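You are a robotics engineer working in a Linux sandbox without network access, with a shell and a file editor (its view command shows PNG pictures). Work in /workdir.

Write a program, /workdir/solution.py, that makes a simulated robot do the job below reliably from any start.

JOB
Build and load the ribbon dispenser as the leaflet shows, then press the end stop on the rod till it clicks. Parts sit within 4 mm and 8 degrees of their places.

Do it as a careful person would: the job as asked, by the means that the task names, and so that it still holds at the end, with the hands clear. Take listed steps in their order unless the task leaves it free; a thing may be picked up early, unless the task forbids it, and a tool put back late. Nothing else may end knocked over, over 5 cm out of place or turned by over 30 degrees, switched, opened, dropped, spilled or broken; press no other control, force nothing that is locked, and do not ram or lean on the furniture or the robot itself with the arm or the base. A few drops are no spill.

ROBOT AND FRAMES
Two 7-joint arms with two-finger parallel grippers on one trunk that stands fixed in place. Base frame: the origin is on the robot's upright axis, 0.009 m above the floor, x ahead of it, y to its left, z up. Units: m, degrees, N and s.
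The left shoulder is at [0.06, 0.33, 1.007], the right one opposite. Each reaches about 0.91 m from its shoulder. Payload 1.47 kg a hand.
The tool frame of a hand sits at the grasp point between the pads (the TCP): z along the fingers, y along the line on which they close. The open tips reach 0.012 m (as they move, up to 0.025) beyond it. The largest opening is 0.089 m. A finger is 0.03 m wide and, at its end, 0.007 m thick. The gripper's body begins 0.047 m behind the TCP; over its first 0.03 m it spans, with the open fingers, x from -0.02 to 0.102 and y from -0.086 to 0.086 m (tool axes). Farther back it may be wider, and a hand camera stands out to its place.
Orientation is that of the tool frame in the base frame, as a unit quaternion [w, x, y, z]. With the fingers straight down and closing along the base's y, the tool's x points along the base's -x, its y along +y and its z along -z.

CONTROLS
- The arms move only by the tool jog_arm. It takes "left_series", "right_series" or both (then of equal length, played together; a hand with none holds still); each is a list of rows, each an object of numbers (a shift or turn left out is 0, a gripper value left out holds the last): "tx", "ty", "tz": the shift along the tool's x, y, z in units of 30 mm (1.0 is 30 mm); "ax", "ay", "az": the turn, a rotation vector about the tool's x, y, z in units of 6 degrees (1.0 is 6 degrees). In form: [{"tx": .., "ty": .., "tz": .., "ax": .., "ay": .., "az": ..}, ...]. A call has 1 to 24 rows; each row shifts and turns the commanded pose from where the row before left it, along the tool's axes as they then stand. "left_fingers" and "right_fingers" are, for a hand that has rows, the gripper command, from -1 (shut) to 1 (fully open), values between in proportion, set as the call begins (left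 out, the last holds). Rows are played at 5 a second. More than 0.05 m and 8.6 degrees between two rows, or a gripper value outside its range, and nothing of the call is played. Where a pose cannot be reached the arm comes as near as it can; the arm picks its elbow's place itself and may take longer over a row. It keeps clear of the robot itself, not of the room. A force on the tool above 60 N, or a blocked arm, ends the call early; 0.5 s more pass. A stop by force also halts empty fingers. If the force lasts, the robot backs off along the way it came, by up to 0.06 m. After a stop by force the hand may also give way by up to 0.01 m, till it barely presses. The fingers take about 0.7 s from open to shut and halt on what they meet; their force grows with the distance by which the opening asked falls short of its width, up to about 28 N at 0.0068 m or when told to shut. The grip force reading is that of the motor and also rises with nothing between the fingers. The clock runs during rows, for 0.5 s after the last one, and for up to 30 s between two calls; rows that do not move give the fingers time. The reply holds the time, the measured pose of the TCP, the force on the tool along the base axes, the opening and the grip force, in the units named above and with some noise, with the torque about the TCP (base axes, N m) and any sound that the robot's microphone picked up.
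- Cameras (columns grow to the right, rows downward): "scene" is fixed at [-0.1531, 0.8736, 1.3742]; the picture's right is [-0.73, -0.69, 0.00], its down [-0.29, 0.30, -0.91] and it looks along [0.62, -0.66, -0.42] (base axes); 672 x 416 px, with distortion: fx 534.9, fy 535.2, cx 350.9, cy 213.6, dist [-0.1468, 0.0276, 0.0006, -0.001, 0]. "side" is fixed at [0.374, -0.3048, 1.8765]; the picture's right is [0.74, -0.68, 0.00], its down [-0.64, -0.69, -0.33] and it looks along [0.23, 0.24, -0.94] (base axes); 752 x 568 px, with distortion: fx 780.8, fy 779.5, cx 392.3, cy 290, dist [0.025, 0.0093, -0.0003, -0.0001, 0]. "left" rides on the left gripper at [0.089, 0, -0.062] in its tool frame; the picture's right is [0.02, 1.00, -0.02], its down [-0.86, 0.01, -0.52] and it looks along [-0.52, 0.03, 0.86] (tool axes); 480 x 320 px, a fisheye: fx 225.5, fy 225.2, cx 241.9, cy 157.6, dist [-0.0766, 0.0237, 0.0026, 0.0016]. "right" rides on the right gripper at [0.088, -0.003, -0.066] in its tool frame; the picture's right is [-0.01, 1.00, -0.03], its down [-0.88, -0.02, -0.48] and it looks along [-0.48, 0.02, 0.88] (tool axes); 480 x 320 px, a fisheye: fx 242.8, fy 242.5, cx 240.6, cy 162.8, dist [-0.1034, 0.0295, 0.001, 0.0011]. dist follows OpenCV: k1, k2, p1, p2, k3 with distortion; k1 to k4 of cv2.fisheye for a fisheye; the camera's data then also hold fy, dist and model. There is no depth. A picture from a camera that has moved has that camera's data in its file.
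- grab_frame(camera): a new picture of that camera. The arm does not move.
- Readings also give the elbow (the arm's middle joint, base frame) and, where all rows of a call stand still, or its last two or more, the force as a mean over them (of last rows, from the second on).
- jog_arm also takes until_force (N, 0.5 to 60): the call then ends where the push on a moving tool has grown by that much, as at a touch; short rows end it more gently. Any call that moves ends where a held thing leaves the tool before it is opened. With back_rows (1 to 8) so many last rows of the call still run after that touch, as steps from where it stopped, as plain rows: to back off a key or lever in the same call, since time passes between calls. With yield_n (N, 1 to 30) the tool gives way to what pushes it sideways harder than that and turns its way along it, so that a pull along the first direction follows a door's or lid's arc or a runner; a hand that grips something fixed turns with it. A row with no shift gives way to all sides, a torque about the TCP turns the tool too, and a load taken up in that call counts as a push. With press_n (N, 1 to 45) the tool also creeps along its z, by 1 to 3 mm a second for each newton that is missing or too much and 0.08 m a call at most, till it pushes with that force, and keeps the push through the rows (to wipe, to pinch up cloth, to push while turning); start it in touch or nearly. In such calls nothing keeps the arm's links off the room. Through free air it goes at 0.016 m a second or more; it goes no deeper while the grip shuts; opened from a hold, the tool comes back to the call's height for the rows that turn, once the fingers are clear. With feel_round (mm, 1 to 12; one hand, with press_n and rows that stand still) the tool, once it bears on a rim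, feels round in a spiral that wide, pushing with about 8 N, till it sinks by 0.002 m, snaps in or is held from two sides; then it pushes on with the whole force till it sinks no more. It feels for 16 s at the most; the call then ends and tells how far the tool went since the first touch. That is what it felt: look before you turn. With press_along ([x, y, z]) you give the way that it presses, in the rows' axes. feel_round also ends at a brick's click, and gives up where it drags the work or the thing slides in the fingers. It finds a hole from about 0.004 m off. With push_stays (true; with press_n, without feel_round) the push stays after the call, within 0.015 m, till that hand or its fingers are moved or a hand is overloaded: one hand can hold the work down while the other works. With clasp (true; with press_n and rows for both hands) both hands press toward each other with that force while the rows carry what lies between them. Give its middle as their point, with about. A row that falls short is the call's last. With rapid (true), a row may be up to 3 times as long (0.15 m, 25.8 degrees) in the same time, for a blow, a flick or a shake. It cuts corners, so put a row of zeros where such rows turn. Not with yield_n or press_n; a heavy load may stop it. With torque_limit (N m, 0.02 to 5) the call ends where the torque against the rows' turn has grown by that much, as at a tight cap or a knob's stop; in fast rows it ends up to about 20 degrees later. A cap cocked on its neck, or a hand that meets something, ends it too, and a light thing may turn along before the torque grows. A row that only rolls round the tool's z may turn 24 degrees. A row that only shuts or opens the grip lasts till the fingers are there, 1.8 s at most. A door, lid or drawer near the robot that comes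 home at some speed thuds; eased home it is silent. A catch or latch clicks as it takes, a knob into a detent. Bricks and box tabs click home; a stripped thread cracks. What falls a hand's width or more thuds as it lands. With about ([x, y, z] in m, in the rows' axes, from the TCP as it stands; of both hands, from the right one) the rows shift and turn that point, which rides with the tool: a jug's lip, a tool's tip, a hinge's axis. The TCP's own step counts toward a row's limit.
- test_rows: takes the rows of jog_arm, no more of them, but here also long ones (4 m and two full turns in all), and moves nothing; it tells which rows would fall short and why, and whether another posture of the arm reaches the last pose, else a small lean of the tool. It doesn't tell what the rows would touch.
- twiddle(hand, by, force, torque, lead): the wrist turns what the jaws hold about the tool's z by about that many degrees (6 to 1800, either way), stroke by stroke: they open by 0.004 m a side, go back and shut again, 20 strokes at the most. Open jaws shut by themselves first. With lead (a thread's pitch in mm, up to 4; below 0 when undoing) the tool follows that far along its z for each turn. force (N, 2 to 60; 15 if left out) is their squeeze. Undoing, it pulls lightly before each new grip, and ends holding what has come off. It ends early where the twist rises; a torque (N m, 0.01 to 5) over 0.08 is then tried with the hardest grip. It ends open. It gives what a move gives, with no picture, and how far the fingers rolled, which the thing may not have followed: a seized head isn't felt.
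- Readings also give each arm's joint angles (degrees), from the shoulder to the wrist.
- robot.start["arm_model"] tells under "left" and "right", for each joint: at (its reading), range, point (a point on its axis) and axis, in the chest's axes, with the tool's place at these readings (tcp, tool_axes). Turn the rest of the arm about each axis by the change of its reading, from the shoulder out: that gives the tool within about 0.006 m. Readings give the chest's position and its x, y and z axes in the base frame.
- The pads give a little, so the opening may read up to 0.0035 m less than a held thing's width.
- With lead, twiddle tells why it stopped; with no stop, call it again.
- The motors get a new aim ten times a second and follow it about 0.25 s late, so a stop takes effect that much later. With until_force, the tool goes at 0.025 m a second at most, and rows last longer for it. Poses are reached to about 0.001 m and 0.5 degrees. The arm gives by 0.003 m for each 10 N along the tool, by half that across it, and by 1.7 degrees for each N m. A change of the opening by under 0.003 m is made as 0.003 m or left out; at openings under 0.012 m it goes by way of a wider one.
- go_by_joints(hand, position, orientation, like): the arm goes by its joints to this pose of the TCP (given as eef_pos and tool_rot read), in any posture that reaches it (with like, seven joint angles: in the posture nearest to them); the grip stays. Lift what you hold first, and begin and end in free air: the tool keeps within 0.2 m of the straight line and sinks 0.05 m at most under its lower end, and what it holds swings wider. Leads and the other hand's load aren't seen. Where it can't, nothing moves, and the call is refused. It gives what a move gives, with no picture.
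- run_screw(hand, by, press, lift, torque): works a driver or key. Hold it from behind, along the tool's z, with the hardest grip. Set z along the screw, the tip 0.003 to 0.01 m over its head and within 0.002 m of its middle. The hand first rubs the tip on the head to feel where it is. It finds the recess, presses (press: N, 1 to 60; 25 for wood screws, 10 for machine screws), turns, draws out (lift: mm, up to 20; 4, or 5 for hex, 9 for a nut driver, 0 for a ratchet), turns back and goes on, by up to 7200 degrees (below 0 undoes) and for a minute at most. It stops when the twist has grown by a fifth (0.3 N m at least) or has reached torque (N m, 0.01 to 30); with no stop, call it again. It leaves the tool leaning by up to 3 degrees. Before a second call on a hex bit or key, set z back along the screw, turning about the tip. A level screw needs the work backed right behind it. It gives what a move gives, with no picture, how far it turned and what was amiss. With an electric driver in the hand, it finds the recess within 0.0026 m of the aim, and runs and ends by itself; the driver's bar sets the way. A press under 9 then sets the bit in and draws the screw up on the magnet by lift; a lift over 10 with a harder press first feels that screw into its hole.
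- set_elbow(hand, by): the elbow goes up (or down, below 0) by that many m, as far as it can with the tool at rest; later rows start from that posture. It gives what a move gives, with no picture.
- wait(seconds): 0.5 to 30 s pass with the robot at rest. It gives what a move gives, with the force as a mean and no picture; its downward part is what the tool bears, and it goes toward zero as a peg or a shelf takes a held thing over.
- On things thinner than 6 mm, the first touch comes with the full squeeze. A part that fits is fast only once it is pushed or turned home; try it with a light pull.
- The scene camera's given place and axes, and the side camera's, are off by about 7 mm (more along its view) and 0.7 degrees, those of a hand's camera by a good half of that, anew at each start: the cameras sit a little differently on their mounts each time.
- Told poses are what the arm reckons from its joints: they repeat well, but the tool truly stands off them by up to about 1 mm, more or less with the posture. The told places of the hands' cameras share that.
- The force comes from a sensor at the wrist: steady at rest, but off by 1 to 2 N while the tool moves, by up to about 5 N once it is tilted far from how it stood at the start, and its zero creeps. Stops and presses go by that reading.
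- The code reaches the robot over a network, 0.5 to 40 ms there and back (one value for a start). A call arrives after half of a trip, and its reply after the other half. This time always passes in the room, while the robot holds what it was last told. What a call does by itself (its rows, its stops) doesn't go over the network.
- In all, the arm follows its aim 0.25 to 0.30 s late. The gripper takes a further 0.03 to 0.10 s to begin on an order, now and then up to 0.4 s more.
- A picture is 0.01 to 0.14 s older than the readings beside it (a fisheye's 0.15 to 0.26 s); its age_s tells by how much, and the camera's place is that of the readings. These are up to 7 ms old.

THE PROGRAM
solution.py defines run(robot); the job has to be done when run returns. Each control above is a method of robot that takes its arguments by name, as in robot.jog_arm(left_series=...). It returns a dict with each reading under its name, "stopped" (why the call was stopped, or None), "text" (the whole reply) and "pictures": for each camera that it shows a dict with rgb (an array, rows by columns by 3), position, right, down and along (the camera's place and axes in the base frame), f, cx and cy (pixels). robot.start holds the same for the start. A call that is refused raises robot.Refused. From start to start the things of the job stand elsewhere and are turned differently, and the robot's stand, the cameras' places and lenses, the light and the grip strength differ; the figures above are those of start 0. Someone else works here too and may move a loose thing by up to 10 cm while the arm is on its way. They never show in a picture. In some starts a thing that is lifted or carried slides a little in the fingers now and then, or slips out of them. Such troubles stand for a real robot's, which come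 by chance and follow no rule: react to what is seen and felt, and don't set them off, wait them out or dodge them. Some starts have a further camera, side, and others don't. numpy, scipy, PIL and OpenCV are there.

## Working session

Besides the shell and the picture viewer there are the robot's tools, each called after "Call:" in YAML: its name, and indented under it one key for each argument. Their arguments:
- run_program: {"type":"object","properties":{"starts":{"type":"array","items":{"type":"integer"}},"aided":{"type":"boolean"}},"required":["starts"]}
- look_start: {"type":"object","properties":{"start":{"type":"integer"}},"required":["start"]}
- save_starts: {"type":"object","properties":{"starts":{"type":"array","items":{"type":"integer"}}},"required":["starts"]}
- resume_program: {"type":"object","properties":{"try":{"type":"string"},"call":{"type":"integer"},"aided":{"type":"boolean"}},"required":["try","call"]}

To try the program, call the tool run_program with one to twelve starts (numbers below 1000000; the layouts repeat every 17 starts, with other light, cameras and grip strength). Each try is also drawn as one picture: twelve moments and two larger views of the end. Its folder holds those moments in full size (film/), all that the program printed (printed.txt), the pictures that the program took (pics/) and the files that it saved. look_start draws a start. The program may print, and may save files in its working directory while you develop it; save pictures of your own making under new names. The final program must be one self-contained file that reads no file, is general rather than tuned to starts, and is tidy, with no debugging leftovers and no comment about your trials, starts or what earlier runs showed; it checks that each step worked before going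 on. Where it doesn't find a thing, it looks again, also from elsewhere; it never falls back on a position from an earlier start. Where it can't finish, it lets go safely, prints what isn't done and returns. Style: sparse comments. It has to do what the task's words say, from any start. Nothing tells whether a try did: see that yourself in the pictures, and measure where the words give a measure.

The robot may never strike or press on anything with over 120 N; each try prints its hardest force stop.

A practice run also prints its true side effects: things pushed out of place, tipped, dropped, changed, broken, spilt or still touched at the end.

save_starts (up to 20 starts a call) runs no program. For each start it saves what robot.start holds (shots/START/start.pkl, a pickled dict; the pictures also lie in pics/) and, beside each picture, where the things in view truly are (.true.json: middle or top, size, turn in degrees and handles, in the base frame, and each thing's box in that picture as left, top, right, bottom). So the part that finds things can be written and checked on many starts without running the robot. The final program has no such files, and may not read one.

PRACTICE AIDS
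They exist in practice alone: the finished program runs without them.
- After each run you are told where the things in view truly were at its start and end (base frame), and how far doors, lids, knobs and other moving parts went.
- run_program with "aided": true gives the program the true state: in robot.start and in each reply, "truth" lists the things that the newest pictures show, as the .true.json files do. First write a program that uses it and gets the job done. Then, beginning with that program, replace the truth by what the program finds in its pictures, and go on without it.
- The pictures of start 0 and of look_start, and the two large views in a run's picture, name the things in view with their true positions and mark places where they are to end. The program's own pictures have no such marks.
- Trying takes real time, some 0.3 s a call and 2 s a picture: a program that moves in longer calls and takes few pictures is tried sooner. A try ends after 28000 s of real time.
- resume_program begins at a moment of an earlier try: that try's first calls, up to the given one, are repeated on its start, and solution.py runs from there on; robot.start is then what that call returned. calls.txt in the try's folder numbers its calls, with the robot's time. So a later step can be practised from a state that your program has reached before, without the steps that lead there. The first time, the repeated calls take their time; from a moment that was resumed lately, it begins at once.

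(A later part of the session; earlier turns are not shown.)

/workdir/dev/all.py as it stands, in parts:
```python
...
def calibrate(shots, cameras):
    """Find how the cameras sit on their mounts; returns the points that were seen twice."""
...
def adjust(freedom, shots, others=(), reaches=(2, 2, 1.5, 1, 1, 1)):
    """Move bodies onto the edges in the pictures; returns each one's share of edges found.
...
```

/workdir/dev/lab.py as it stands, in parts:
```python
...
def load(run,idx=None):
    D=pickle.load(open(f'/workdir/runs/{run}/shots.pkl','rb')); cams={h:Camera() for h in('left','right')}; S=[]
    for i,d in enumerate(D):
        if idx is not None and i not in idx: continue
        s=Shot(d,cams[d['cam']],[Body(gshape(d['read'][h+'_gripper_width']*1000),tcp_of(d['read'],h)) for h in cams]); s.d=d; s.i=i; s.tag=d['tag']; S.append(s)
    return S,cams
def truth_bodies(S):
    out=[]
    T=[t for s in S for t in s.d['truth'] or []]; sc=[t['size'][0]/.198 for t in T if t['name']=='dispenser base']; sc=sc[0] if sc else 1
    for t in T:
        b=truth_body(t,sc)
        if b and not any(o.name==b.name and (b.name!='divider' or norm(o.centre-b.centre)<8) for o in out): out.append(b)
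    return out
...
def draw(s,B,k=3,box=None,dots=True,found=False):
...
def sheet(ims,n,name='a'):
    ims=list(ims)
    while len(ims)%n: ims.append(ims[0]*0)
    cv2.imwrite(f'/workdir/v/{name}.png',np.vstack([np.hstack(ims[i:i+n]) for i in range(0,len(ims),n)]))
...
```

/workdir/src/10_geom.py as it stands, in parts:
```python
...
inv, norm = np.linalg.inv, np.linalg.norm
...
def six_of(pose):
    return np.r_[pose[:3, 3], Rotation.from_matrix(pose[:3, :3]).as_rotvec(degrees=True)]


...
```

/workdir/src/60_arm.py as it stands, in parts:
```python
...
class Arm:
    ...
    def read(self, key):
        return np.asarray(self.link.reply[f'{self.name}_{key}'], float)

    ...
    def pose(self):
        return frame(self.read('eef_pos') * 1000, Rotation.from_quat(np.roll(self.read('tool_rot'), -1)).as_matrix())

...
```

Call:
run_program:
  starts: [20,21,23,26,27,29,33,34]
  aided: true

```text
start 20: the program crashed; ended at 59 s after 34 calls; force stops 0; side effects: none; picture: runs/013_start20/film.png
truly, at the start (base frame, m): dispenser base middle [0.661, 0.165, 0.749], turned -27.0 degrees; red ribbon reel middle [0.694, 0.415, 0.752], turned 84.0 degrees; orange ribbon reel middle [0.704, 0.313, 0.753], turned -175.0 degrees; green ribbon reel middle [0.699, 0.364, 0.753], turned 118.0 degrees; purple ribbon reel middle [0.597, 0.353, 0.754], turned -88.0 degrees; blue ribbon reel middle [0.592, 0.404, 0.753], turned -77.0 degrees; yellow ribbon reel middle [0.602, 0.302, 0.753], turned -175.0 degrees; divider middle [0.733, -0.127, 0.747], turned 85.0 degrees; divider middle [0.732, -0.173, 0.747], turned 85.0 degrees; divider middle [0.728, -0.215, 0.747], turned 83.0 degrees; divider middle [0.716, -0.248, 0.747], turned 75.0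 degrees; divider middle [0.713, -0.298, 0.747], turned 97.0 degrees; dispenser rod middle [0.658, -0.224, 0.742], turned -16.0 degrees; end stop middle [0.611, -0.156, 0.739], turned 175.0 degrees; divider tray middle [0.672, -0.225, 0.732], turned -94.0 degrees
truly, at the end (base frame, m): dispenser base middle [0.661, 0.165, 0.749], turned -27.0 degrees; red ribbon reel middle [0.694, 0.415, 0.752], turned 84.0 degrees; orange ribbon reel middle [0.704, 0.313, 0.753], turned -175.0 degrees; green ribbon reel middle [0.699, 0.364, 0.753], turned 118.0 degrees; purple ribbon reel middle [0.597, 0.353, 0.754], turned -88.0 degrees; blue ribbon reel middle [0.592, 0.404, 0.753], turned -77.0 degrees; yellow ribbon reel middle [0.602, 0.302, 0.753], turned -175.0 degrees; divider middle [0.733, -0.127, 0.747], turned 85.0 degrees; divider middle [0.732, -0.173, 0.747], turned 85.0 degrees; divider middle [0.728, -0.215, 0.747], turned 83.0 degrees; divider middle [0.716, -0.248, 0.747], turned 75.0 degrees; divider middle [0.713, -0.298, 0.747], turned 97.0 degrees; dispenser rod middle [0.658, -0.224, 0.742], turned -16.0 degrees; end stop middle [0.611, -0.156, 0.739], turned 175.0 degrees; reel tray middle [0.648, 0.358, 0.733], turned -84.0 degrees; divider tray middle [0.672, -0.225, 0.732], turned -94.0 degrees
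0 survey 0.04 [570.6 411.3 933.3] 30 [ 0.2  0.4 -0.   0.1  0.1 -0.2] [-0.8 -0.5  1.2 -0.2  2.5 -0.  -1.6]
1 survey 0.04 [571.7 378.3 943.1] 4 [ 0.5  0.  -0.2 -0.1 -0.1  0.2] [ 1.3 -0.3 -1.4 -0.3 -0.9  0.2  0.6]
2 survey 0.04 [500.6 230.  939.1] 0 [-0.   0.1  0.1  0.2 -0.1 -0. ] [-0.2  0.6  0.8 -0.5  1.8  0.  -1.6]
3 survey 0.04 [567.9 140.1 943.1] -34 [ 0.4  0.2  0.2 -0.  -0.2  0.1] [-1.8 -0.   1.8 -0.4  0.2  0.3 -0.1]
4 survey 0.03 [578.6 119.6 928.5] -45 [ 0.1 -0.5  0.2  0.1  0.2 -0.1] [ 0.4  0.2  0.7 -0.1  4.8 -0.2 -4.1]
5 survey 0.04 [ 570.6 -411.3  933.3] -30 [ 0.3 -0.4 -0.5 -0.  -0.  -0.2] [-0.5 -0.5  0.8 -0.2  2.5  0.1 -2. ]
6 survey 0.04 [ 571.7 -378.3  943.1] -4 [-0.1  0.7  0.2 -0.1  0.  -0. ] [-0.8  1.   0.8 -0.2  2.   0.2 -1.4]
7 survey 0.03 [ 500.6 -230.   939.1] 0 [-0.3 -0.4 -0.2 -0.1 -0.1  0.1] [ 0.3  0.6  0.2 -0.4  1.4 -0.1 -1.2]
8 survey 0.04 [ 567.9 -140.1  943.1] 34 [-0.  -0.5  0.  -0.2  0.1  0.1] [-1.3  0.6  1.4 -0.1  1.3 -0.2 -0.7]
9 survey 0.03 [ 578.6 -119.6  928.5] 45 [ 0.1 -0.4 -0.1 -0.2 -0.1  0.1] [  1.4  -1.   -5.4  -1.2 -21.4   0.1  19.2]
Traceback (most recent call last):
  File "solution.py", line 647, in run
    lf=T['dispenser leaflet']
       ~^^^^^^^^^^^^^^^^^^^^^
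KeyError: 'dispenser leaflet'

start 21: the program ran to its end; ended at 125 s after 89 calls; force stops 0; side effects: none; picture: runs/013_start21/film.png
truly, at the start (base frame, m): dispenser base middle [0.724, -0.052, 0.738], turned 57.0 degrees; blue ribbon reel middle [0.763, 0.134, 0.742], turned -10.0 degrees; orange ribbon reel middle [0.658, 0.142, 0.741], turned 41.0 degrees; purple ribbon reel middle [0.771, 0.239, 0.742], turned 46.0 degrees; yellow ribbon reel middle [0.666, 0.247, 0.742], turned 52.0 degrees; red ribbon reel middle [0.767, 0.187, 0.741], turned 51.0 degrees; green ribbon reel middle [0.662, 0.195, 0.742], turned -8.0 degrees; divider middle [0.698, -0.297, 0.736], turned 89.0 degrees; divider middle [0.675, -0.372, 0.736], turned 97.0 degrees; divider middle [0.696, -0.399, 0.736], turned 88.0 degrees; divider middle [0.698, -0.427, 0.736], turned 73.0 degrees; divider middle [0.697, -0.505, 0.736], turned 101.0 degrees; dispenser rod middle [0.619, -0.396, 0.73], turned 16.0 degrees; end stop middle [0.569, -0.326, 0.727], turned 178.0 degrees; note card middle [0.492, 0.861, 0.75], turned -3.0 degrees; powdered card middle [0.605, 0.841, 0.75], turned -12.0 degrees
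truly, at the end (base frame, m): dispenser base middle [0.724, -0.052, 0.738], turned 57.0 degrees; blue ribbon reel middle [0.763, 0.134, 0.742], turned -10.0 degrees; orange ribbon reel middle [0.658, 0.142, 0.741], turned 41.0 degrees; purple ribbon reel middle [0.771, 0.239, 0.742], turned 46.0 degrees; yellow ribbon reel middle [0.666, 0.247, 0.742], turned 52.0 degrees; red ribbon reel middle [0.767, 0.187, 0.741], turned 51.0 degrees; green ribbon reel middle [0.662, 0.195, 0.742], turned -8.0 degrees; divider middle [0.698, -0.297, 0.736], turned 89.0 degrees; divider middle [0.675, -0.372, 0.736], turned 97.0 degrees; divider middle [0.696, -0.399, 0.736], turned 88.0 degrees; divider middle [0.698, -0.427, 0.736], turned 73.0 degrees; divider middle [0.697, -0.505, 0.736], turned 101.0 degrees; dispenser rod middle [0.619, -0.396, 0.73], turned 16.0 degrees; end stop middle [0.569, -0.326, 0.727], turned 178.0 degrees; divider tray middle [0.634, -0.396, 0.72], turned -92.0 degrees
.2  0.6 -0.3 -0.3]
4 survey 0.04 [578.6 119.6 928.5] -45 [-0.3 -0.6  0.2  0.2 -0.1  0.1] [ 0.7 -0.4 -1.7 -0.4 -5.7  0.1  4.9]
5 survey 0.04 [ 570.6 -411.3  933.3] -30 [ 0.   0.4 -0.1  0.1  0.1  0.3] [-0.6 -0.3  0.8  0.   1.8 -0.3 -1.2]
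6 survey 0.03 [ 571.7 -378.3  943.1] -4 [-0.1 -0.4  0.1  0.2 -0.1 -0. ] [-0.1  0.7  0.1 -0.4  2.   0.5 -1.5]
7 survey 0.03 [ 500.6 -230.   939.1] 0 [ 0.6  0.2 -0.2  0.1  0.   0.1] [ 0.1  0.5 -0.2 -0.2  0.3 -0.2 -0.6]
8 survey 0.03 [ 567.9 -140.1  943.1] 34 [-0.3  0.5 -0.5 -0.1 -0.1  0.1] [-0.5  0.3  0.4 -0.3  0.7  0.3 -0.4]
9 survey 0.03 [ 578.6 -119.6  928.5] 45 [ 0.4 -0.2  0.1  0.1  0.2 -0.1] [  1.   -0.2  -4.8  -1.2 -19.9  -0.   17.1]
10 leaflet 0.04 [ 757.8 -191.2  873.5] -56 [-0.   0.3  0.5  0.3  0.1  0.1] [ 0.1  0.4  1.2 -0.6  2.9  0.1 -3.8]
11 leaflet 0.04 [ 724.  -184.2  931.5] -39 [-0.7 -0.9  0.  -0.1 -0.1  0.1] [-0.3  0.   0.4 -0.1  0.8  0.1 -1.1]
12 tray 0.04 [629.3 202.8 878.3] -15 [-0.1 -1.  -0.  -0.  -0.1 -0. ] [ 0.   0.2 -0.1 -0.3  0.1  0.2 -0.2]
13 tray 0.04 [638.9 252.2 817.9] -8 [-0.9  0.7  0.6  0.2 -0.   0.1] [-19.5   8.8  28.    2.9  31.8   3.9 -39. ]
14 tray 0.03 [627.1 132.3 821. ] -5 [-0.3  1.8  0.1 -0.1  0.2  0.2] [ -43.1   -0.1   61.5  -27.3  114.4  -39.1 -129.3]
15 base 0.04 [632.   59.1 813.3] -45 [ 0.6  0.2  0.3 -0.   0.  -0.1] [-20.6   5.2  25.9   3.5  12.9   7.8 -26.3]
16 base 0.04 [620.3 -23.2 823.6] -37 [-0.1  0.4 -0.1 -0.1 -0.1 -0. ] [-16.8  -0.7  23.3  -4.7  21.   -5.  -29.6]
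17 leaflet 0.03 [ 738.6 -261.5  876.5] -15 [ 0.3 -0.3 -0.2 -0.3  0.  -0.2] [ 1.2  0.1 -1.3 -0.3  0.6  0.6  0.4]
18 leaflet 0.03 [ 747.3 -254.2  931.2] 15 [-0.2 -0.2  0.1 -0.  -0.   0.3] [-0.9  0.3  1.3 -0.2  0.7  0.3 -0.9]
19 tray 0.03 [ 607.1 -388.2  873.3] -15 [-0.3  0.5  0.2  0.1  0.3  0. ] [-3.  -0.1  2.6 -0.  -2.7 -0.5  2. ]
20 tray 0.04 [ 604.9 -341.3  816. ] 5 [ 0.4  0.1  0.2  0.  -0.2 -0.2] [ 11.    4.7 -17.9  -0.1 -28.4   0.7  28.3]
21 tray 0.04 [ 604.9 -458.7  816. ] -5 [-0.4  0.4 -0.3 -0.1 -0.  -0.1] [ 45.1  -5.7 -58.9 -17.9 -79.2 -23.8  90.1]
22 stop 0.03 [ 489.  -261.5  815.4] 48 [-0.7  0.6 -0.3 -0.1  0.1  0.1] [ -20.2    8.5   12.2  -28.7 -146.9  -16.8  146.2]
23 stop 0.03 [ 489.  -390.5  815.4] -48 [ 0.7  0.2 -0.1 -0.2 -0.2  0. ] [ 117.5    3.2 -134.9  -19.   -96.8  -43.6  102.3]
24 base 0.04 [ 619.5 -140.8  817. ] 21 [-0.5 -0.1  0.   0.1 -0.1  0.2] [ 38.8  10.5 -44.6  -5.4  -2.  -16.8  31.1]
25 settle 0.04 [620.3 -80.8 823.6] 37 [-0.1  1.  -0.8  0.1  0.1  0.2] [ 33.3  14.1 -46.8  -2.3 -38.4  -3.9  54.7]

start 23: the program crashed; ended at 58 s after 34 calls; force stops 0; side effects: none; picture: runs/013_start23/film.png
truly, at the start (base frame, m): dispenser base middle [0.729, 0.123, 0.741], turned 110.0 degrees; red ribbon reel middle [0.711, 0.452, 0.745], turned 92.0 degrees; orange ribbon reel middle [0.728, 0.309, 0.744], turned -124.0 degrees; yellow ribbon reel middle [0.759, 0.349, 0.745], turned 141.0 degrees; green ribbon reel middle [0.679, 0.412, 0.745], turned 146.0 degrees; purple ribbon reel middle [0.791, 0.389, 0.744], turned -143.0 degrees; blue ribbon reel middle [0.648, 0.372, 0.745], turned 85.0 degrees; divider middle [0.677, -0.128, 0.739], turned 97.0 degrees; divider middle [0.675, -0.151, 0.739], turned 89.0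 degrees; divider middle [0.689, -0.226, 0.739], turned 93.0 degrees; divider middle [0.691, -0.255, 0.739], turned 97.0 degrees; divider middle [0.695, -0.316, 0.739], turned 84.0 degrees; dispenser rod middle [0.606, -0.225, 0.73], turned 94.0 degrees; end stop middle [0.555, -0.163, 0.731], turned -173.0 degrees; divider tray middle [0.627, -0.22, 0.724], turned -83.0 degrees
truly, at the end (base frame, m): dispenser base middle [0.729, 0.123, 0.741], turned 110.0 degrees; red ribbon reel middle [0.711, 0.452, 0.745], turned 92.0 degrees; orange ribbon reel middle [0.728, 0.309, 0.744], turned -124.0 degrees; yellow ribbon reel middle [0.759, 0.349, 0.745], turned 141.0 degrees; green ribbon reel middle [0.679, 0.412, 0.745], turned 146.0 degrees; purple ribbon reel middle [0.791, 0.389, 0.744], turned -143.0 degrees; blue ribbon reel middle [0.648, 0.372, 0.745], turned 85.0 degrees; divider middle [0.677, -0.128, 0.739], turned 97.0 degrees; divider middle [0.675, -0.151, 0.739], turned 89.0 degrees; divider middle [0.689, -0.226, 0.739], turned 93.0 degrees; divider middle [0.691, -0.255, 0.739], turned 97.0 degrees; divider middle [0.695, -0.316, 0.739], turned 84.0 degrees; dispenser rod middle [0.606, -0.225, 0.73], turned 94.0 degrees; end stop middle [0.555, -0.163, 0.731], turned -173.0 degrees; divider tray middle [0.627, -0.22, 0.724], turned -83.0 degrees; reel tray middle [0.719, 0.381, 0.725], turned -128.0 degrees
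0 survey 0.04 [570.6 411.3 933.3] 30 [ 0.6  0.4 -0.   0.  -0.2 -0.1] [-0.7 -0.1  1.  -0.4  2.   0.4 -1.6]
1 survey 0.03 [571.7 378.3 943.1] 4 [-0.   0.3  0.  -0.1  0.2 -0. ] [-0.7  0.7  0.7 -0.1  2.2  0.1 -1.6]
2 survey 0.03 [500.6 230.  939.1] 0 [-0.4 -0.2  0.1  0.1 -0.3 -0.1] [ 0.4  0.5 -0.1 -0.4  1.2  0.2 -1.1]
3 survey 0.04 [567.9 140.1 943.1] -34 [ 1.   0.2 -0.5  0.2  0.   0.1] [-0.8  0.7  1.  -0.3  1.5 -0.  -1. ]
4 survey 0.04 [578.6 119.6 928.5] -45 [ 0.6  0.1 -0.2 -0.1  0.1  0.2] [ 0.2  0.   0.3 -0.2  1.6  0.1 -1.6]
5 survey 0.03 [ 570.6 -411.3  933.3] -30 [ 0.3  0.3  0.2 -0.1  0.1 -0.1] [-0.9 -0.5  1.2 -0.2  2.4 -0.  -1.8]
6 survey 0.04 [ 571.7 -378.3  943.1] -4 [ 0.3 -0.3 -0.2  0.  -0.1 -0.1] [-0.6  0.9  0.6 -0.4  1.9  0.5 -1.4]
7 survey 0.03 [ 500.6 -230.   939.1] 0 [ 0.2 -0.1 -0.1 -0.1  0.   0.2] [ 0.   0.5  0.5 -0.4  1.5 -0.1 -1.1]
8 survey 0.04 [ 567.9 -140.1  943.1] 34 [ 0.2  0.1 -0.5  0.2  0.2  0.1] [-0.9 -0.   0.8 -0.2  0.6 -0.1 -0.4]
9 survey 0.04 [ 578.6 -119.6  928.5] 45 [-0.6  0.8 -0.   0.   0.1  0.2] [  0.9  -0.3  -4.3  -0.9 -16.8  -0.1  14.8]
Traceback (most recent call last):
  File "solution.py", line 446, in call
    self.reply = getattr(self.robot, control)(**arguments)
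                 ~~~~~~~~~~~~~~~~~~~~~~~~~~~~^^^^^^^^^^^^^
  File "solution.py", line 611, in call
    r = getattr(s.robot, name)(**a)
Refused: it found no way there; nothing moved

The above exception was the direct cause of the following exception:

Traceback (most recent call last):
  File "solution.py", line 641, in run
    arm.swing(arm.home)
    ~~~~~~~~~^^^^^^^^^^
  File "solution.py", line 564, in swing
    stopped = self.link.call('go_by_joints', hand=self.name, position=(goal[:3, 3] / 1000).tolist(),
  File "solution.py", line 448, in call
    raise Trouble(f'{control} was refused: {refusal}') from refusal
<run_path>.Trouble: go_by_joints was refused: it found no way there; nothing moved

start 26: the program ran to its end; ended at 130 s after 89 calls; force stops 0; side effects: none; picture: runs/013_start26/film.png
truly, at the start (base frame, m): dispenser base middle [0.72, -0.142, 0.752], turned 143.0 degrees; red ribbon reel middle [0.768, 0.133, 0.756], turned 156.0 degrees; orange ribbon reel middle [0.791, 0.032, 0.755], turned -144.0 degrees; yellow ribbon reel middle [0.664, 0.122, 0.755], turned -40.0 degrees; green ribbon reel middle [0.69, 0.009, 0.756], turned 12.0 degrees; purple ribbon reel middle [0.679, 0.06, 0.756], turned 12.0 degrees; blue ribbon reel middle [0.78, 0.083, 0.756], turned 13.0 degrees; divider middle [0.695, -0.453, 0.75], turned 56.0 degrees; divider middle [0.674, -0.513, 0.75], turned 56.0 degrees; divider middle [0.65, -0.549, 0.75], turned 56.0 degrees; divider middle [0.63, -0.573, 0.75], turned 55.0 degrees; divider middle [0.606, -0.599, 0.75], turned 61.0 degrees; dispenser rod middle [0.587, -0.508, 0.745], turned 162.0 degrees; end stop middle [0.58, -0.425, 0.742], turned 148.0 degrees; divider tray middle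 [0.599, -0.515, 0.735], turned -124.0 degrees; note card middle [0.592, 0.752, 0.765], turned -9.0 degrees
truly, at the end (base frame, m): dispenser base middle [0.72, -0.142, 0.752], turned 143.0 degrees; red ribbon reel middle [0.768, 0.133, 0.756], turned 156.0 degrees; orange ribbon reel middle [0.791, 0.032, 0.755], turned -144.0 degrees; yellow ribbon reel middle [0.664, 0.122, 0.755], turned -40.0 degrees; green ribbon reel middle [0.69, 0.009, 0.756], turned 12.0 degrees; purple ribbon reel middle [0.679, 0.06, 0.756], turned 12.0 degrees; blue ribbon reel middle [0.78, 0.083, 0.756], turned 13.0 degrees; divider middle [0.695, -0.453, 0.75], turned 56.0 degrees; divider middle [0.674, -0.513, 0.75], turned 56.0 degrees; divider middle [0.65, -0.549, 0.75], turned 56.0 degrees; divider middle [0.63, -0.573, 0.75], turned 55.0 degrees; divider middle [0.606, -0.599, 0.75], turned 61.0 degrees; dispenser rod middle [0.587, -0.508, 0.745], turned 162.0 degrees; end stop middle [0.58, -0.425, 0.742], turned 148.0 degrees; divider tray middle [0.599, -0.515, 0.735], turned -124.0 degrees; powdered card middle [0.702, 0.719, 0.765], turned -18.0 degrees
. ]
4 survey 0.03 [578.6 119.6 928.5] -45 [-0.2 -0.  -0.4  0.1  0.1 -0. ] [ 0.4 -0.1 -0.4 -0.1 -0.5 -0.1  0.5]
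5 survey 0.03 [ 570.6 -411.3  933.3] -30 [ 0.1 -0.4  0.1 -0.2  0.   0. ] [-0.9 -0.5  1.2 -0.3  1.9  0.3 -1.3]
6 survey 0.04 [ 571.7 -378.3  943.1] -4 [ 0.5 -0.5 -0.1 -0.2  0.1  0.2] [-0.8  1.1  1.  -0.2  2.1  0.1 -1.1]
7 survey 0.03 [ 500.6 -230.   939.1] 0 [-0.   0.3 -0.   0.1  0.   0.1] [ 0.2  0.4 -0.3 -0.2  0.3 -0.1 -0.5]
8 survey 0.03 [ 567.9 -140.1  943.1] 34 [ 0.2  0.  -0.1  0.1  0.1 -0. ] [-0.9  0.1  0.9 -0.2  0.8 -0.  -0.6]
9 survey 0.03 [ 578.6 -119.6  928.5] 45 [0.1 0.  0.  0.1 0.1 0.3] [  1.1  -0.3  -5.   -1.2 -20.5   0.1  18.1]
10 leaflet 0.09 [ 677.8 -293.3  945.8] -56 [-0.2  0.4 -0.2  0.1  0.2  0.2] [ 0.1  0.3 -0.6 -0.2 -0.8 -0.2  1.2]
11 leaflet 0.06 [ 716.5 -272.9  946.5] -54 [ 0.1 -0.5 -0.  -0.1  0.  -0. ] [-0.1  0.3  0.3 -0.6 -0.1  0.3 -0.1]
12 tray 0.04 [647.9  93.8 892.3] -30 [-0.5  0.1 -0.4 -0.4  0.1  0. ] [-0.8  0.2  0.8 -0.1  0.4 -0.  -0.5]
13 tray 0.04 [652.9 132.2 831.9] -8 [ 0.3  0.4 -0.6 -0.1  0.1  0. ] [-22.2   6.8  31.2  -0.   28.7   0.3 -37.6]
14 tray 0.04 [641.1  12.3 835. ] -5 [-0.3 -0.5  0.4 -0.1  0.2 -0.2] [ -27.1   21.3   49.9  -47.4  153.2  -77.  -174.5]
15 base 0.03 [628.  -30.9 827.3] -45 [ 0.8  0.9  0.6 -0.  -0.2  0. ] [-17.3   4.5  24.3   1.8  16.    4.  -27.9]
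16 base 0.04 [ 616.3 -113.2  837.6] -37 [ 0.1 -0.   0.5 -0.1 -0.   0.1] [ -1.4   2.2   8.3 -11.4  61.4   1.6 -60.7]
17 leaflet 0.04 [ 729.6 -404.5  891.5] -15 [ 0.2  0.3 -0.4  0.  -0.1  0.1] [-20.1   4.4  25.5  -1.5  -1.4  -3.6 -19. ]
18 leaflet 0.04 [ 738.3 -397.2  946.2] 15 [-0.2  0.7 -0.4 -0.1  0.2  0.1] [ 0.5  0.2 -0.6 -0.4  0.1 -0.3  0.3]
19 tray 0.04 [ 569.9 -514.6  887.3] -30 [-0.4  0.2 -0.  -0.1 -0.   0.2] [-1.5 -0.1  1.4 -0.1 -1.  -0.   0.9]
20 tray 0.04 [ 574.9 -476.2  826.9] -8 [-0.5  0.6 -0.1 -0.1 -0.   0.1] [ 34.2  14.  -43.2   0.5 -30.5   1.2  41.5]
21 tray 0.04 [ 553.4 -586.9  836.2] -19 [ 0.1  0.6 -0.2 -0.   0.1  0. ] [  61.     9.8  -81.7  -28.7 -125.   -54.3  137. ]
22 stop 0.04 [ 500.  -360.5  830.4] 48 [ 0.  -0.8 -0.4 -0.1  0.2 -0.1] [ -27.5    4.4   22.   -28.8 -165.7   -7.6  163.5]
23 stop 0.04 [ 509.6 -478.4  843. ] -60 [-0.9 -0.2  0.1  0.1 -0.4 -0.1] [ 107.9   19.6 -132.2  -25.6 -125.4  -79.4  134.7]
24 base 0.04 [ 615.5 -230.8  831. ] 21 [-0.1 -0.5  0.2 -0.2  0.2 -0. ] [ 31.8   9.  -34.9  -3.7   4.1 -16.9  17.7]
25 settle 0.04 [ 601.1 -142.   833.9] 0 [-0.5 -0.4 -0.5 -0.   0.1 -0.3] [ 12.5   5.6 -17.9   1.7 -22.3   2.2  25.2]

start 27: the program ran to its end; ended at 126 s after 89 calls; force stops 0; side effects: none; picture: runs/013_start27/film.png
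truly, at the start (base frame, m): dispenser base middle [0.656, 0.296, 0.745], turned -174.0 degrees; yellow ribbon reel middle [0.527, 0.536, 0.749], turned 176.0 degrees; orange ribbon reel middle [0.621, 0.466, 0.749], turned 170.0 degrees; green ribbon reel middle [0.517, 0.461, 0.748], turned -12.0 degrees; purple ribbon reel middle [0.64, 0.569, 0.748], turned 146.0 degrees; red ribbon reel middle [0.63, 0.518, 0.749], turned 170.0 degrees; blue ribbon reel middle [0.536, 0.588, 0.749], turned 169.0 degrees; divider middle [0.725, 0.097, 0.742], turned 104.0 degrees; divider middle [0.751, 0.041, 0.742], turned 91.0 degrees; divider middle [0.76, 0.018, 0.742], turned 89.0 degrees; divider middle [0.758, -0.028, 0.742], turned 99.0 degrees; divider middle [0.743, -0.109, 0.742], turned 76.0 degrees; dispenser rod middle [0.676, -0.005, 0.737], turned -59.0 degrees; end stop middle [0.622, 0.06, 0.734], turned -178.0 degrees; reel tray middle [0.579, 0.527, 0.728], turned -100.0 degrees
truly, at the end (base frame, m): dispenser base middle [0.656, 0.296, 0.745], turned -174.0 degrees; yellow ribbon reel middle [0.527, 0.536, 0.749], turned 176.0 degrees; orange ribbon reel middle [0.621, 0.466, 0.749], turned 170.0 degrees; green ribbon reel middle [0.517, 0.461, 0.748], turned -12.0 degrees; purple ribbon reel middle [0.64, 0.569, 0.748], turned 146.0 degrees; red ribbon reel middle [0.63, 0.518, 0.749], turned 170.0 degrees; blue ribbon reel middle [0.536, 0.588, 0.749], turned 169.0 degrees; divider middle [0.725, 0.097, 0.742], turned 104.0 degrees; divider middle [0.751, 0.041, 0.742], turned 91.0 degrees; divider middle [0.76, 0.018, 0.742], turned 89.0 degrees; divider middle [0.758, -0.028, 0.742], turned 99.0 degrees; divider middle [0.743, -0.109, 0.742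], turned 76.0 degrees; dispenser rod middle [0.676, -0.005, 0.737], turned -59.0 degrees; end stop middle [0.622, 0.06, 0.734], turned -178.0 degrees; reel tray middle [0.579, 0.527, 0.728], turned -100.0 degrees
567.9 140.1 943.1] -34 [ 0.1  0.3 -0.2  0.   0.2 -0.1] [-0.7  0.2  0.6  0.   0.6 -0.3 -0.3]
4 survey 0.03 [578.6 119.6 928.5] -45 [ 0.  -0.1  0.2 -0.2 -0.1 -0.1] [ 0.3  0.2 -0.4 -0.3 -0.8  0.4  0.6]
5 survey 0.04 [ 570.6 -411.3  933.3] -30 [ 0.5  0.  -0.2 -0.  -0.   0.2] [-0.7 -0.4  1.  -0.3  2.6  0.2 -2. ]
6 survey 0.04 [ 571.7 -378.3  943.1] -4 [ 0.1 -0.3 -0.2  0.  -0.2 -0.1] [-0.9  1.2  1.  -0.4  2.3  0.6 -1.5]
7 survey 0.03 [ 500.6 -230.   939.1] 0 [ 0.2 -0.2  0.1  0.1 -0.2  0.3] [ 0.5  0.9 -0.1 -0.5  1.3 -0.2 -1.3]
8 survey 0.04 [ 567.9 -140.1  943.1] 34 [-0.1  0.1  0.4  0.   0.2  0.3] [-1.2  0.2  1.2 -0.1  0.7 -0.2 -0.2]
9 survey 0.03 [ 578.6 -119.6  928.5] 45 [ 0.3  0.   0.3  0.1 -0.  -0. ] [  0.9  -0.3  -3.6  -0.8 -13.8   0.2  12. ]
10 leaflet 0.04 [690.6 299.5 883.5] -15 [-0.2 -0.3 -0.2  0.3 -0.1  0.2] [ 22.6   5.5 -26.7  -1.9   3.4  -5.2  19.1]
11 leaflet 0.03 [699.3 306.8 938.2] 15 [ 0.3 -0.5  0.  -0.   0.  -0.2] [ 0.   0.2 -0.3 -0.2 -0.3 -0.   0.4]
12 tray 0.04 [497.9 504.2 885.3] 30 [-0.3 -0.1 -0.4 -0.3  0.1  0. ] [ 1.   0.2 -1.   0.1  0.8 -0.3 -0.8]
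13 tray 0.04 [481.4 576.5 834.2] 19 [-0.2  0.2  0.3 -0.2  0.2  0. ] [ 56.5 -17.  -53.2  -6.1  54.4  14.9 -40. ]
14 tray 0.03 [497.  460.9 824.9] 23 [ 0.1 -0.6 -0.6 -0.2  0.2  0. ] [-69.2   8.3  70.1  -5.5   8.6 -23.6 -28.7]
15 base 0.04 [559.3 384.4 824. ] -6 [ 0.6  0.2 -0.3  0.2 -0.1  0. ] [-53.7  17.3  56.3   8.4  23.9  27.1 -47.2]
16 base 0.04 [537.1 296.  826.9] 0 [ 0.4 -0.3  0.2  0.   0.1  0. ] [-52.5  10.3  58.2  -2.5  20.7  -5.8 -32.2]
17 leaflet 0.04 [682.8 216.7 888. ] 63 [ 0.6 -0.4 -0.1  0.1  0.2 -0. ] [ 0.4  0.3 -2.2  0.4 -6.7  0.   7.9]
18 leaflet 0.04 [698.5 286.6 938.5] 54 [-0.9  0.4  0.3 -0.1 -0.3 -0.2] [ 0.1  0.3 -0.3 -0.5  0.9  0.6 -0.8]
19 tray 0.04 [666.3 -19.  879.3] 30 [ 0.   0.1 -0.1  0.2  0.1  0.1] [-1.5  0.1  1.6 -0.2 -1.5  0.   0.9]
20 tray 0.03 [659.5  62.5 822. ] 5 [-0.1 -0.3 -0.  -0.1 -0.   0.1] [ 15.8   7.8 -21.7   1.8  31.4  -5.6 -18.1]
21 tray 0.03 [665.4 -62.3 818.9] 23 [ 1.4  0.3 -0.9 -0.1  0.1  0.1] [ 13.   -1.8 -18.4  -4.5 -19.1  -4.8  26.4]
22 stop 0.03 [551.6 113.4 835. ] 60 [-0.3  0.4 -0.5  0.   0.  -0.1] [-31.8   4.1  46.   -3.  -33.7  14.9  14.4]
23 stop 0.03 [543.9 -16.  820.1] 16 [ 0.2 -0.9  0.  -0.1 -0.3  0.2] [-1.7  0.2  2.  -0.1  0.3  1.  -0.8]
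24 base 0.04 [564.  184.9 820.3] 45 [ 0.7 -0.1 -0.4 -0.2 -0.2  0.2] [ 2.5 -0.1 -3.5 -0.2 -1.5  0.6  3.7]
25 settle 0.04 [555.8 258.4 833.7] 65 [ 0.2  1.   0.1 -0.2  0.1  0.1] [-1.2  0.   0.9 -0.4 -5.   0.   4.2]

start 29: the program crashed; ended at 60 s after 34 calls; force stops 0; side effects: none; picture: runs/013_start29/film.png
truly, at the start (base frame, m): dispenser base middle [0.665, -0.235, 0.739], turned -167.0 degrees; red ribbon reel middle [0.686, 0.161, 0.741], turned -112.0 degrees; orange ribbon reel middle [0.782, 0.126, 0.742], turned 147.0 degrees; blue ribbon reel middle [0.65, 0.065, 0.741], turned -98.0 degrees; green ribbon reel middle [0.765, 0.077, 0.742], turned 160.0 degrees; yellow ribbon reel middle [0.747, 0.029, 0.741], turned 62.0 degrees; purple ribbon reel middle [0.668, 0.113, 0.743], turned -175.0 degrees; divider middle [0.637, -0.4, 0.736], turned 124.0 degrees; divider middle [0.667, -0.468, 0.736], turned 104.0 degrees; divider middle [0.676, -0.516, 0.736], turned 111.0 degrees; divider middle [0.678, -0.552, 0.736], turned 94.0 degrees; divider middle [0.699, -0.577, 0.736], turned 107.0 degrees; dispenser rod middle [0.602, -0.518, 0.731], turned 5.0 degrees; end stop middle [0.533, -0.471, 0.728], turned -162.0 degrees; divider tray middle [0.616, -0.513, 0.721], turned -73.0 degrees; reel tray middle [0.716, 0.095, 0.722], turned -110.0 degrees
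truly, at the end (base frame, m): dispenser base middle [0.665, -0.235, 0.739], turned -167.0 degrees; red ribbon reel middle [0.686, 0.161, 0.741], turned -112.0 degrees; orange ribbon reel middle [0.782, 0.126, 0.742], turned 147.0 degrees; blue ribbon reel middle [0.65, 0.065, 0.741], turned -98.0 degrees; green ribbon reel middle [0.765, 0.077, 0.742], turned 160.0 degrees; yellow ribbon reel middle [0.747, 0.029, 0.741], turned 62.0 degrees; purple ribbon reel middle [0.668, 0.113, 0.743], turned -175.0 degrees; divider middle [0.637, -0.4, 0.736], turned 124.0 degrees; divider middle [0.667, -0.468, 0.736], turned 104.0 degrees; divider middle [0.676, -0.516, 0.736], turned 111.0 degrees; divider middle [0.678, -0.552, 0.736], turned 94.0 degrees; divider middle [0.699, -0.577, 0.736], turned 107.0 degrees; dispenser rod middle [0.602, -0.518, 0.731], turned 5.0 degrees; end stop middle [0.533, -0.471, 0.728], turned -162.0 degrees; divider tray middle [0.616, -0.513, 0.721], turned -73.0 degrees; note card middle [0.455, 0.778, 0.752], turned -2.0 degrees
0 survey 0.04 [570.6 411.3 933.3] 30 [-0.2 -0.3  0.7  0.  -0.  -0.2] [-0.9 -0.2  1.  -0.2  1.5  0.1 -1.1]
1 survey 0.04 [571.7 378.3 943.1] 4 [ 0.5 -0.2 -0.1  0.   0.  -0. ] [-0.5  1.   0.5 -0.4  2.3  0.5 -1.7]
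2 survey 0.03 [500.6 230.  939.1] 0 [-0.8 -0.1 -0.2  0.1 -0.3 -0.2] [ 0.7  0.6 -0.1 -0.4  1.7  0.2 -1.4]
3 survey 0.03 [567.9 140.1 943.1] -34 [ 0.3 -0.4  0.  -0.2  0.1 -0.3] [-1.2 -0.1  1.1 -0.3  0.5 -0.  -0.3]
4 survey 0.03 [578.6 119.6 928.5] -45 [ 0.8  0.4  0.1 -0.  -0.1  0.1] [ 0.3  0.   0.4 -0.3  2.5  0.3 -2.2]
5 survey 0.04 [ 570.6 -411.3  933.3] -30 [-0.4 -0.5 -0.3 -0.1  0.2  0.1] [-0.7 -0.7  1.1 -0.1  1.8 -0.1 -1.1]
6 survey 0.04 [ 571.7 -378.3  943.1] -4 [-0.3  0.2 -0.1 -0.   0.   0. ] [-0.9  1.   1.  -0.2  2.6  0.3 -1.9]
7 survey 0.03 [ 500.6 -230.   939.1] 0 [ 0.2  0.   0.3  0.1 -0.3 -0.1] [ 1.   1.  -0.7 -0.5  1.3  0.  -1.9]
8 survey 0.04 [ 567.9 -140.1  943.1] 34 [ 0.4  0.2  0.2 -0.2 -0.1  0. ] [-1.6  0.3  1.6 -0.4  0.5  0.2 -0.2]
9 survey 0.04 [ 578.6 -119.6  928.5] 45 [-0.3  0.8  0.5 -0.  -0.   0.1] [  1.5  -0.6  -5.6  -1.3 -21.2  -0.   18.7]
Traceback (most recent call last):
  File "solution.py", line 647, in run
    lf=T['dispenser leaflet']
       ~^^^^^^^^^^^^^^^^^^^^^
KeyError: 'dispenser leaflet'

start 33: the program crashed; ended at 58 s after 34 calls; force stops 0; side effects: none; picture: runs/013_start33/film.png
truly, at the start (base frame, m): dispenser base middle [0.695, 0.057, 0.743], turned 179.0 degrees; blue ribbon reel middle [0.716, 0.239, 0.747], turned 9.0 degrees; orange ribbon reel middle [0.594, 0.327, 0.747], turned 11.0 degrees; purple ribbon reel middle [0.612, 0.216, 0.747], turned 37.0 degrees; yellow ribbon reel middle [0.699, 0.343, 0.747], turned -8.0 degrees; red ribbon reel middle [0.707, 0.291, 0.747], turned -5.0 degrees; green ribbon reel middle [0.603, 0.274, 0.746], turned 117.0 degrees; divider middle [0.809, -0.166, 0.741], turned 62.0 degrees; divider middle [0.773, -0.212, 0.741], turned 73.0 degrees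; divider middle [0.77, -0.254, 0.741], turned 95.0 degrees; divider middle [0.765, -0.302, 0.741], turned 78.0 degrees; divider middle [0.739, -0.377, 0.741], turned 71.0 degrees; dispenser rod middle [0.701, -0.253, 0.735], turned -76.0 degrees; end stop middle [0.666, -0.174, 0.732], turned 166.0 degrees; reel tray middle [0.655, 0.283, 0.726], turned -81.0 degrees
truly, at the end (base frame, m): dispenser base middle [0.695, 0.057, 0.743], turned 179.0 degrees; blue ribbon reel middle [0.716, 0.239, 0.747], turned 9.0 degrees; orange ribbon reel middle [0.594, 0.327, 0.747], turned 11.0 degrees; purple ribbon reel middle [0.612, 0.216, 0.747], turned 37.0 degrees; yellow ribbon reel middle [0.699, 0.343, 0.747], turned -8.0 degrees; red ribbon reel middle [0.707, 0.291, 0.747], turned -5.0 degrees; green ribbon reel middle [0.603, 0.274, 0.746], turned 117.0 degrees; divider middle [0.809, -0.166, 0.741], turned 62.0 degrees; divider middle [0.773, -0.212, 0.741], turned 73.0 degrees; divider middle [0.77, -0.254, 0.741], turned 95.0 degrees; divider middle [0.765, -0.302, 0.741], turned 78.0 degrees; divider middle [0.739, -0.377, 0.741], turned 71.0 degrees; dispenser rod middle [0.701, -0.253, 0.735], turned -76.0 degrees; end stop middle [0.666, -0.174, 0.732], turned 166.0 degrees; divider tray middle [0.715, -0.257, 0.725], turned -105.0 degrees; reel tray middle [0.655, 0.283, 0.726], turned -81.0 degrees
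0 survey 0.04 [570.6 411.3 933.3] 30 [ 0.   0.2 -0.2  0.2 -0.1 -0. ] [-0.6 -0.3  0.8 -0.4  1.2  0.5 -0.8]
1 survey 0.04 [571.7 378.3 943.1] 4 [-0.3 -0.1  0.   0.1 -0.  -0.2] [-0.7  1.   0.8 -0.3  2.1  0.4 -1.3]
2 survey 0.03 [500.6 230.  939.1] 0 [-0.1  0.   0.5  0.1 -0.3 -0.1] [ 0.5  0.6 -0.2 -0.5  1.3  0.4 -1.3]
3 survey 0.04 [567.9 140.1 943.1] -34 [ 0.  -0.3  0.2  0.1 -0.2 -0.1] [-1.7  0.5  1.7 -0.4  1.2  0.3 -0.6]
4 survey 0.04 [578.6 119.6 928.5] -45 [ 0.6 -0.1 -0.5 -0.1 -0.1  0.2] [ 0.1  0.2  0.5 -0.3  2.2  0.3 -2.2]
5 survey 0.04 [ 570.6 -411.3  933.3] -30 [ 0.6 -0.3  0.1 -0.1 -0.1 -0.1] [-0.8 -0.3  1.  -0.4  1.7  0.5 -1.3]
6 survey 0.04 [ 571.7 -378.3  943.1] -4 [-0.1  0.2 -0.3 -0.1  0.2 -0.1] [-0.8  0.7  0.8 -0.1  2.  -0.  -1.6]
7 survey 0.04 [ 500.6 -230.   939.1] 0 [ 0.3  0.2  0.3 -0.1  0.   0.4] [-0.6  0.5  0.8 -0.4  1.1 -0.2 -0.7]
8 survey 0.04 [ 567.9 -140.1  943.1] 34 [ 0.6  0.1 -0.4  0.1 -0.   0.2] [-1.   0.2  1.  -0.4  1.   0.3 -0.6]
9 survey 0.03 [ 578.6 -119.6  928.5] 45 [-0.1 -0.   0.3 -0.  -0.2  0.3] [  0.9  -0.5  -4.   -1.  -16.3   0.4  14.5]
Traceback (most recent call last):
  File "solution.py", line 446, in call
    self.reply = getattr(self.robot, control)(**arguments)
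                 ~~~~~~~~~~~~~~~~~~~~~~~~~~~~^^^^^^^^^^^^^
  File "solution.py", line 611, in call
    r = getattr(s.robot, name)(**a)
Refused: it found no way there; nothing moved

The above exception was the direct cause of the following exception:

Traceback (most recent call last):
  File "solution.py", line 641, in run
    arm.swing(arm.home)
    ~~~~~~~~~^^^^^^^^^^
  File "solution.py", line 564, in swing
    stopped = self.link.call('go_by_joints', hand=self.name, position=(goal[:3, 3] / 1000).tolist(),
  File "solution.py", line 448, in call
    raise Trouble(f'{control} was refused: {refusal}') from refusal
<run_path>.Trouble: go_by_joints was refused: it found no way there; nothing moved

start 34: the program crashed; ended at 60 s after 34 calls; force stops 0; side effects: none; picture: runs/013_start34/film.png
truly, at the start (base frame, m): dispenser base middle [0.705, 0.038, 0.738], turned -153.0 degrees; green ribbon reel middle [0.593, 0.262, 0.741], turned 32.0 degrees; orange ribbon reel middle [0.652, 0.359, 0.741], turned 26.0 degrees; purple ribbon reel middle [0.565, 0.305, 0.74], turned -72.0 degrees; red ribbon reel middle [0.679, 0.316, 0.742], turned 83.0 degrees; blue ribbon reel middle [0.706, 0.273, 0.742], turned 88.0 degrees; yellow ribbon reel middle [0.62, 0.218, 0.74], turned -41.0 degrees; divider middle [0.771, -0.167, 0.735], turned 80.0 degrees; divider middle [0.758, -0.224, 0.735], turned 87.0 degrees; divider middle [0.761, -0.268, 0.735], turned 95.0 degrees; divider middle [0.748, -0.293, 0.735], turned 80.0 degrees; divider middle [0.731, -0.352, 0.735], turned 79.0 degrees; dispenser rod middle [0.682, -0.238, 0.73], turned -56.0 degrees; end stop middle [0.644, -0.166, 0.727], turned -10.0 degrees; reel tray middle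 [0.636, 0.289, 0.721], turned -58.0 degrees
truly, at the end (base frame, m): dispenser base middle [0.705, 0.038, 0.738], turned -153.0 degrees; green ribbon reel middle [0.593, 0.262, 0.741], turned 32.0 degrees; orange ribbon reel middle [0.652, 0.359, 0.741], turned 26.0 degrees; purple ribbon reel middle [0.565, 0.305, 0.74], turned -72.0 degrees; red ribbon reel middle [0.679, 0.316, 0.742], turned 83.0 degrees; blue ribbon reel middle [0.706, 0.273, 0.742], turned 88.0 degrees; yellow ribbon reel middle [0.62, 0.218, 0.74], turned -41.0 degrees; divider middle [0.771, -0.167, 0.735], turned 80.0 degrees; divider middle [0.758, -0.224, 0.735], turned 87.0 degrees; divider middle [0.761, -0.268, 0.735], turned 95.0 degrees; divider middle [0.748, -0.293, 0.735], turned 80.0 degrees; divider middle [0.731, -0.352, 0.735], turned 79.0 degrees; dispenser rod middle [0.682, -0.238, 0.73], turned -56.0 degrees; end stop middle [0.644, -0.166, 0.727], turned -10.0 degrees; reel tray middle [0.636, 0.289, 0.721], turned -58.0 degrees
0 survey 0.05 [570.6 411.3 933.3] 30 [-0.2 -0.2 -0.2 -0.1  0.   0. ] [-0.6 -0.3  0.9 -0.1  2.3 -0.1 -1.8]
1 survey 0.04 [571.7 378.3 943.1] 4 [-0.2  0.1 -0.   0.2 -0.  -0.2] [-1.5  1.3  1.6 -0.2  2.6  0.3 -1.5]
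2 survey 0.04 [500.6 230.  939.1] 0 [ 0.1 -0.5 -0.3  0.2  0.  -0.1] [-0.2  0.5  0.6 -0.3  1.2 -0.2 -1. ]
3 survey 0.04 [567.9 140.1 943.1] -34 [ 0.3 -0.3 -0.4 -0.  -0.1 -0.1] [-1.2  0.3  1.2 -0.3  0.8  0.2 -0.5]
4 survey 0.04 [578.6 119.6 928.5] -45 [ 0.5  0.3  0.2 -0.2 -0.1  0. ] [ 0.2  0.2  0.4 -0.4  2.5  0.6 -2.3]
5 survey 0.03 [ 570.6 -411.3  933.3] -30 [ 0.1 -0.3  0.1 -0.  -0.2  0.2] [-0.8 -0.2  1.1 -0.4  1.9  0.3 -1.4]
6 survey 0.04 [ 571.7 -378.3  943.1] -4 [ 0.5 -0.2 -0.1 -0.  -0.1  0. ] [-0.6  0.9  0.6 -0.4  2.   0.4 -1.4]
7 survey 0.03 [ 500.6 -230.   939.1] 0 [-0.2  0.3  0.3 -0.2  0.1  0. ] [-1.2  1.   1.7 -0.5  1.6 -0.6 -1.6]
8 survey 0.03 [ 567.9 -140.1  943.1] 34 [-0.3 -0.2 -0.  -0.1 -0.2  0. ] [-1.2  0.4  1.2 -0.3  1.2  0.2 -0.9]
9 survey 0.04 [ 578.6 -119.6  928.5] 45 [ 0.1  0.  -0.1 -0.1 -0.1 -0.2] [  0.9  -0.4  -4.   -0.9 -16.3   0.2  14.1]
Traceback (most recent call last):
  File "solution.py", line 647, in run
    lf=T['dispenser leaflet']
       ~^^^^^^^^^^^^^^^^^^^^^
KeyError: 'dispenser leaflet'
```

```bash
cd /workdir
cat > /tmp/a.py <<'E'
exec(open('/workdir/dev/lab.py').read())
for run in ('013_start21','013_start26','013_start27'):
    S,cams=load(run); a,b,c=S[-3:]
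    fl=cv2.calcOpticalFlowFarneback(*[cv2.cvtColor(x.rgb,cv2.COLOR_RGB2GRAY) for x in (a,c)],None,.5,1,21,3,5,1.1,0)
    print(run,'diff',np.abs(a.image-c.image).mean().round(2),np.abs(b.image-c.image).mean().round(2),np.median(fl[norm(c.edges,axis=2)>.8],0))
    V=S[:-3]+[c]
    calibrate(V[:10],list(cams.values())); print([six_of(c.pose) for c in cams.values()])
    t=time.time(); cloud=calibrate(V,list(cams.values())); print([six_of(c.pose) for c in cams.values()],len(cloud),time.time()-t)
    B=truth_bodies(V); P=[b for b in B if b.name in('base','divider') or 'tray' in b.name]; T=[b.pose.copy() for b in P]
    q=adjust({b:[5,5,5,0,0,3,2] for b in P},V,B,(3,2,2,1,1,1))
    for b,t,k in zip(P,T,q): print('  ',b.name,b.centre-t[:3,3],six_of(inv(t)@b.pose)[5].round(1),round(b.scale/B[-1].scale,3),round(k,2))
    q=adjust({**{b:[5,5,5,0,0,3,2] for b in P},**{c:[3,3,3,.3,.3,.3] for c in cams.values()}},V,B,(2,2,1,1,1,1,1,1))
    print([six_of(c.pose) for c in cams.values()]); print(np.array([b.centre-t[:3,3] for b,t in zip(P,T)]).T,np.round(q,2))
sheet([draw(S[i],[b for b in P if b.name!='base'][::-1],3,(960,520)) for i in (19,20)]+[draw(S[i],[],3,(960,520)) for i in (13,22)],2)
E
python /tmp/a.py
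```

```text
013_start21 diff 14.0 2.93 [-2.3  -0.06]
[array([ 4.  , -1.23, -3.01, -0.28,  0.05,  0.13]), array([ 0.48,  1.5 ,  2.31,  0.16,  0.02, -0.1 ])]
[array([ 4.57, -1.74, -3.53, -0.34,  0.03,  0.14]), array([ 0.53,  0.53,  2.27,  0.07,  0.  , -0.15])] 6676 5.515624284744263
   base [ 0.44 -0.45  0.82] 0.5 1.003 0.61
   divider [ 0.46 -0.79  0.08] -0.3 1.009 0.68
   divider [ 0.92 -0.86  0.06] -0.3 1.011 0.68
   divider [ 0.8  -0.19  0.19] -0.7 1.017 0.69
   divider [ 0.94 -0.63 -0.11] -0.2 1.017 0.67
   divider [0.02 0.14 0.64] 0.3 1.012 0.71
   reel tray [-0.48 -0.46 -6.01] -0.4 1.008 0.59
   divider tray [-0.02 -0.37 -3.69] -0.3 1.0 0.55
[array([ 4.93, -1.99, -3.31, -0.42, -0.05,  0.15]), array([ 0.47,  0.6 ,  2.36,  0.06,  0.01, -0.21])]
[[ 0.29  0.42  0.89  0.75  1.    0.14 -0.23  0.06]
 [-0.3  -0.7  -0.72 -0.05 -0.52  0.18 -0.51 -0.17]
 [ 0.68 -0.12 -0.19  0.01 -0.37  0.31 -8.07 -5.19]] [0.61 0.68 0.69 0.7  0.67 0.73 0.67 0.58]
013_start26 diff 3.17 2.27 [ 0.35 -0.03]
[array([ -0.92,  -1.29, -12.47,  -0.1 ,   0.01,   0.11]), array([ 1.1 ,  0.17, -9.8 ,  0.35,  0.24, -0.16])]
[array([ -0.97,  -1.38, -13.21,  -0.13,  -0.02,   0.04]), array([  0.93,  -0.28, -10.09,   0.33,   0.24,  -0.19])] 6886 4.8326945304870605
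   base [ 0.26 -0.47  0.65] -0.2 1.001 0.68
   divider [-0.7  -0.88  0.09] -0.3 1.005 0.67
   divider [-0.45 -0.68  0.24] 0.3 1.006 0.68
   divider [-0.35 -0.69  0.35] 0.5 1.005 0.71
   divider [ 0.24 -0.99  0.28] -0.4 1.009 0.69
   divider [-0.83 -0.56  0.02] 0.3 1.01 0.7
   divider tray [-0.32 -0.14 -5.44] 0.3 1.005 0.51
   reel tray [-0.71 -0.29 -5.44] -0.1 1.0 0.56
[array([ -1.7 ,  -1.1 , -12.56,  -0.09,   0.05,   0.01]), array([ 0.52, -0.28, -9.67,  0.33,  0.28, -0.22])]
[[ 0.39 -0.54 -0.34 -0.22  0.38 -0.63  0.19  0.17]
 [-0.12 -0.64 -0.38 -0.37 -0.66 -0.22 -0.46 -0.13]
 [ 0.26 -0.05  0.15  0.19  0.15 -0.04 -7.62 -7.82]] [0.68 0.68 0.69 0.71 0.7  0.7  0.62 0.62]
013_start27 diff 8.92 2.37 [-0.43  0.21]
[array([-0.23,  3.58, -0.92, -0.18,  0.25, -0.47]), array([ 6.5 , -2.88, -4.22, -0.38, -0.5 ,  0.09])]
[array([ 1.51,  3.29, -2.03, -0.04,  0.27, -0.1 ]), array([ 4.46, -1.22, -5.52, -0.32, -0.33,  0.5 ])] 8157 6.9375152587890625
   base [0.28 0.57 0.03] -0.2 1.004 0.59
   divider [0.47 0.75 0.67] -0.3 1.013 0.66
   divider [0.62 0.49 0.82] 0.4 1.008 0.62
   divider [0.12 0.13 0.95] 0.3 1.007 0.62
   divider [0.7  0.87 1.15] 0.2 1.013 0.63
   divider [0.37 0.01 1.01] 0.4 1.001 0.64
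   reel tray [-0.27 -0.29 -4.51] -0.0 1.005 0.52
   divider tray [-0.08 -0.1  -3.66] 0.4 1.0 0.5
[array([ 2.02,  2.2 , -1.27, -0.13,  0.36,  0.  ]), array([ 5.2 , -0.88, -5.06, -0.4 , -0.37,  0.6 ])]
[[ 0.82  0.58  0.59 -0.1   0.43 -0.2   0.6   0.61]
 [-0.25 -0.22 -0.52 -0.88 -0.03 -0.77 -0.78 -0.54]
 [-0.23  0.45  0.56  0.7   0.9   0.88 -8.04 -6.85]] [0.6  0.68 0.64 0.63 0.64 0.66 0.65 0.56]
```

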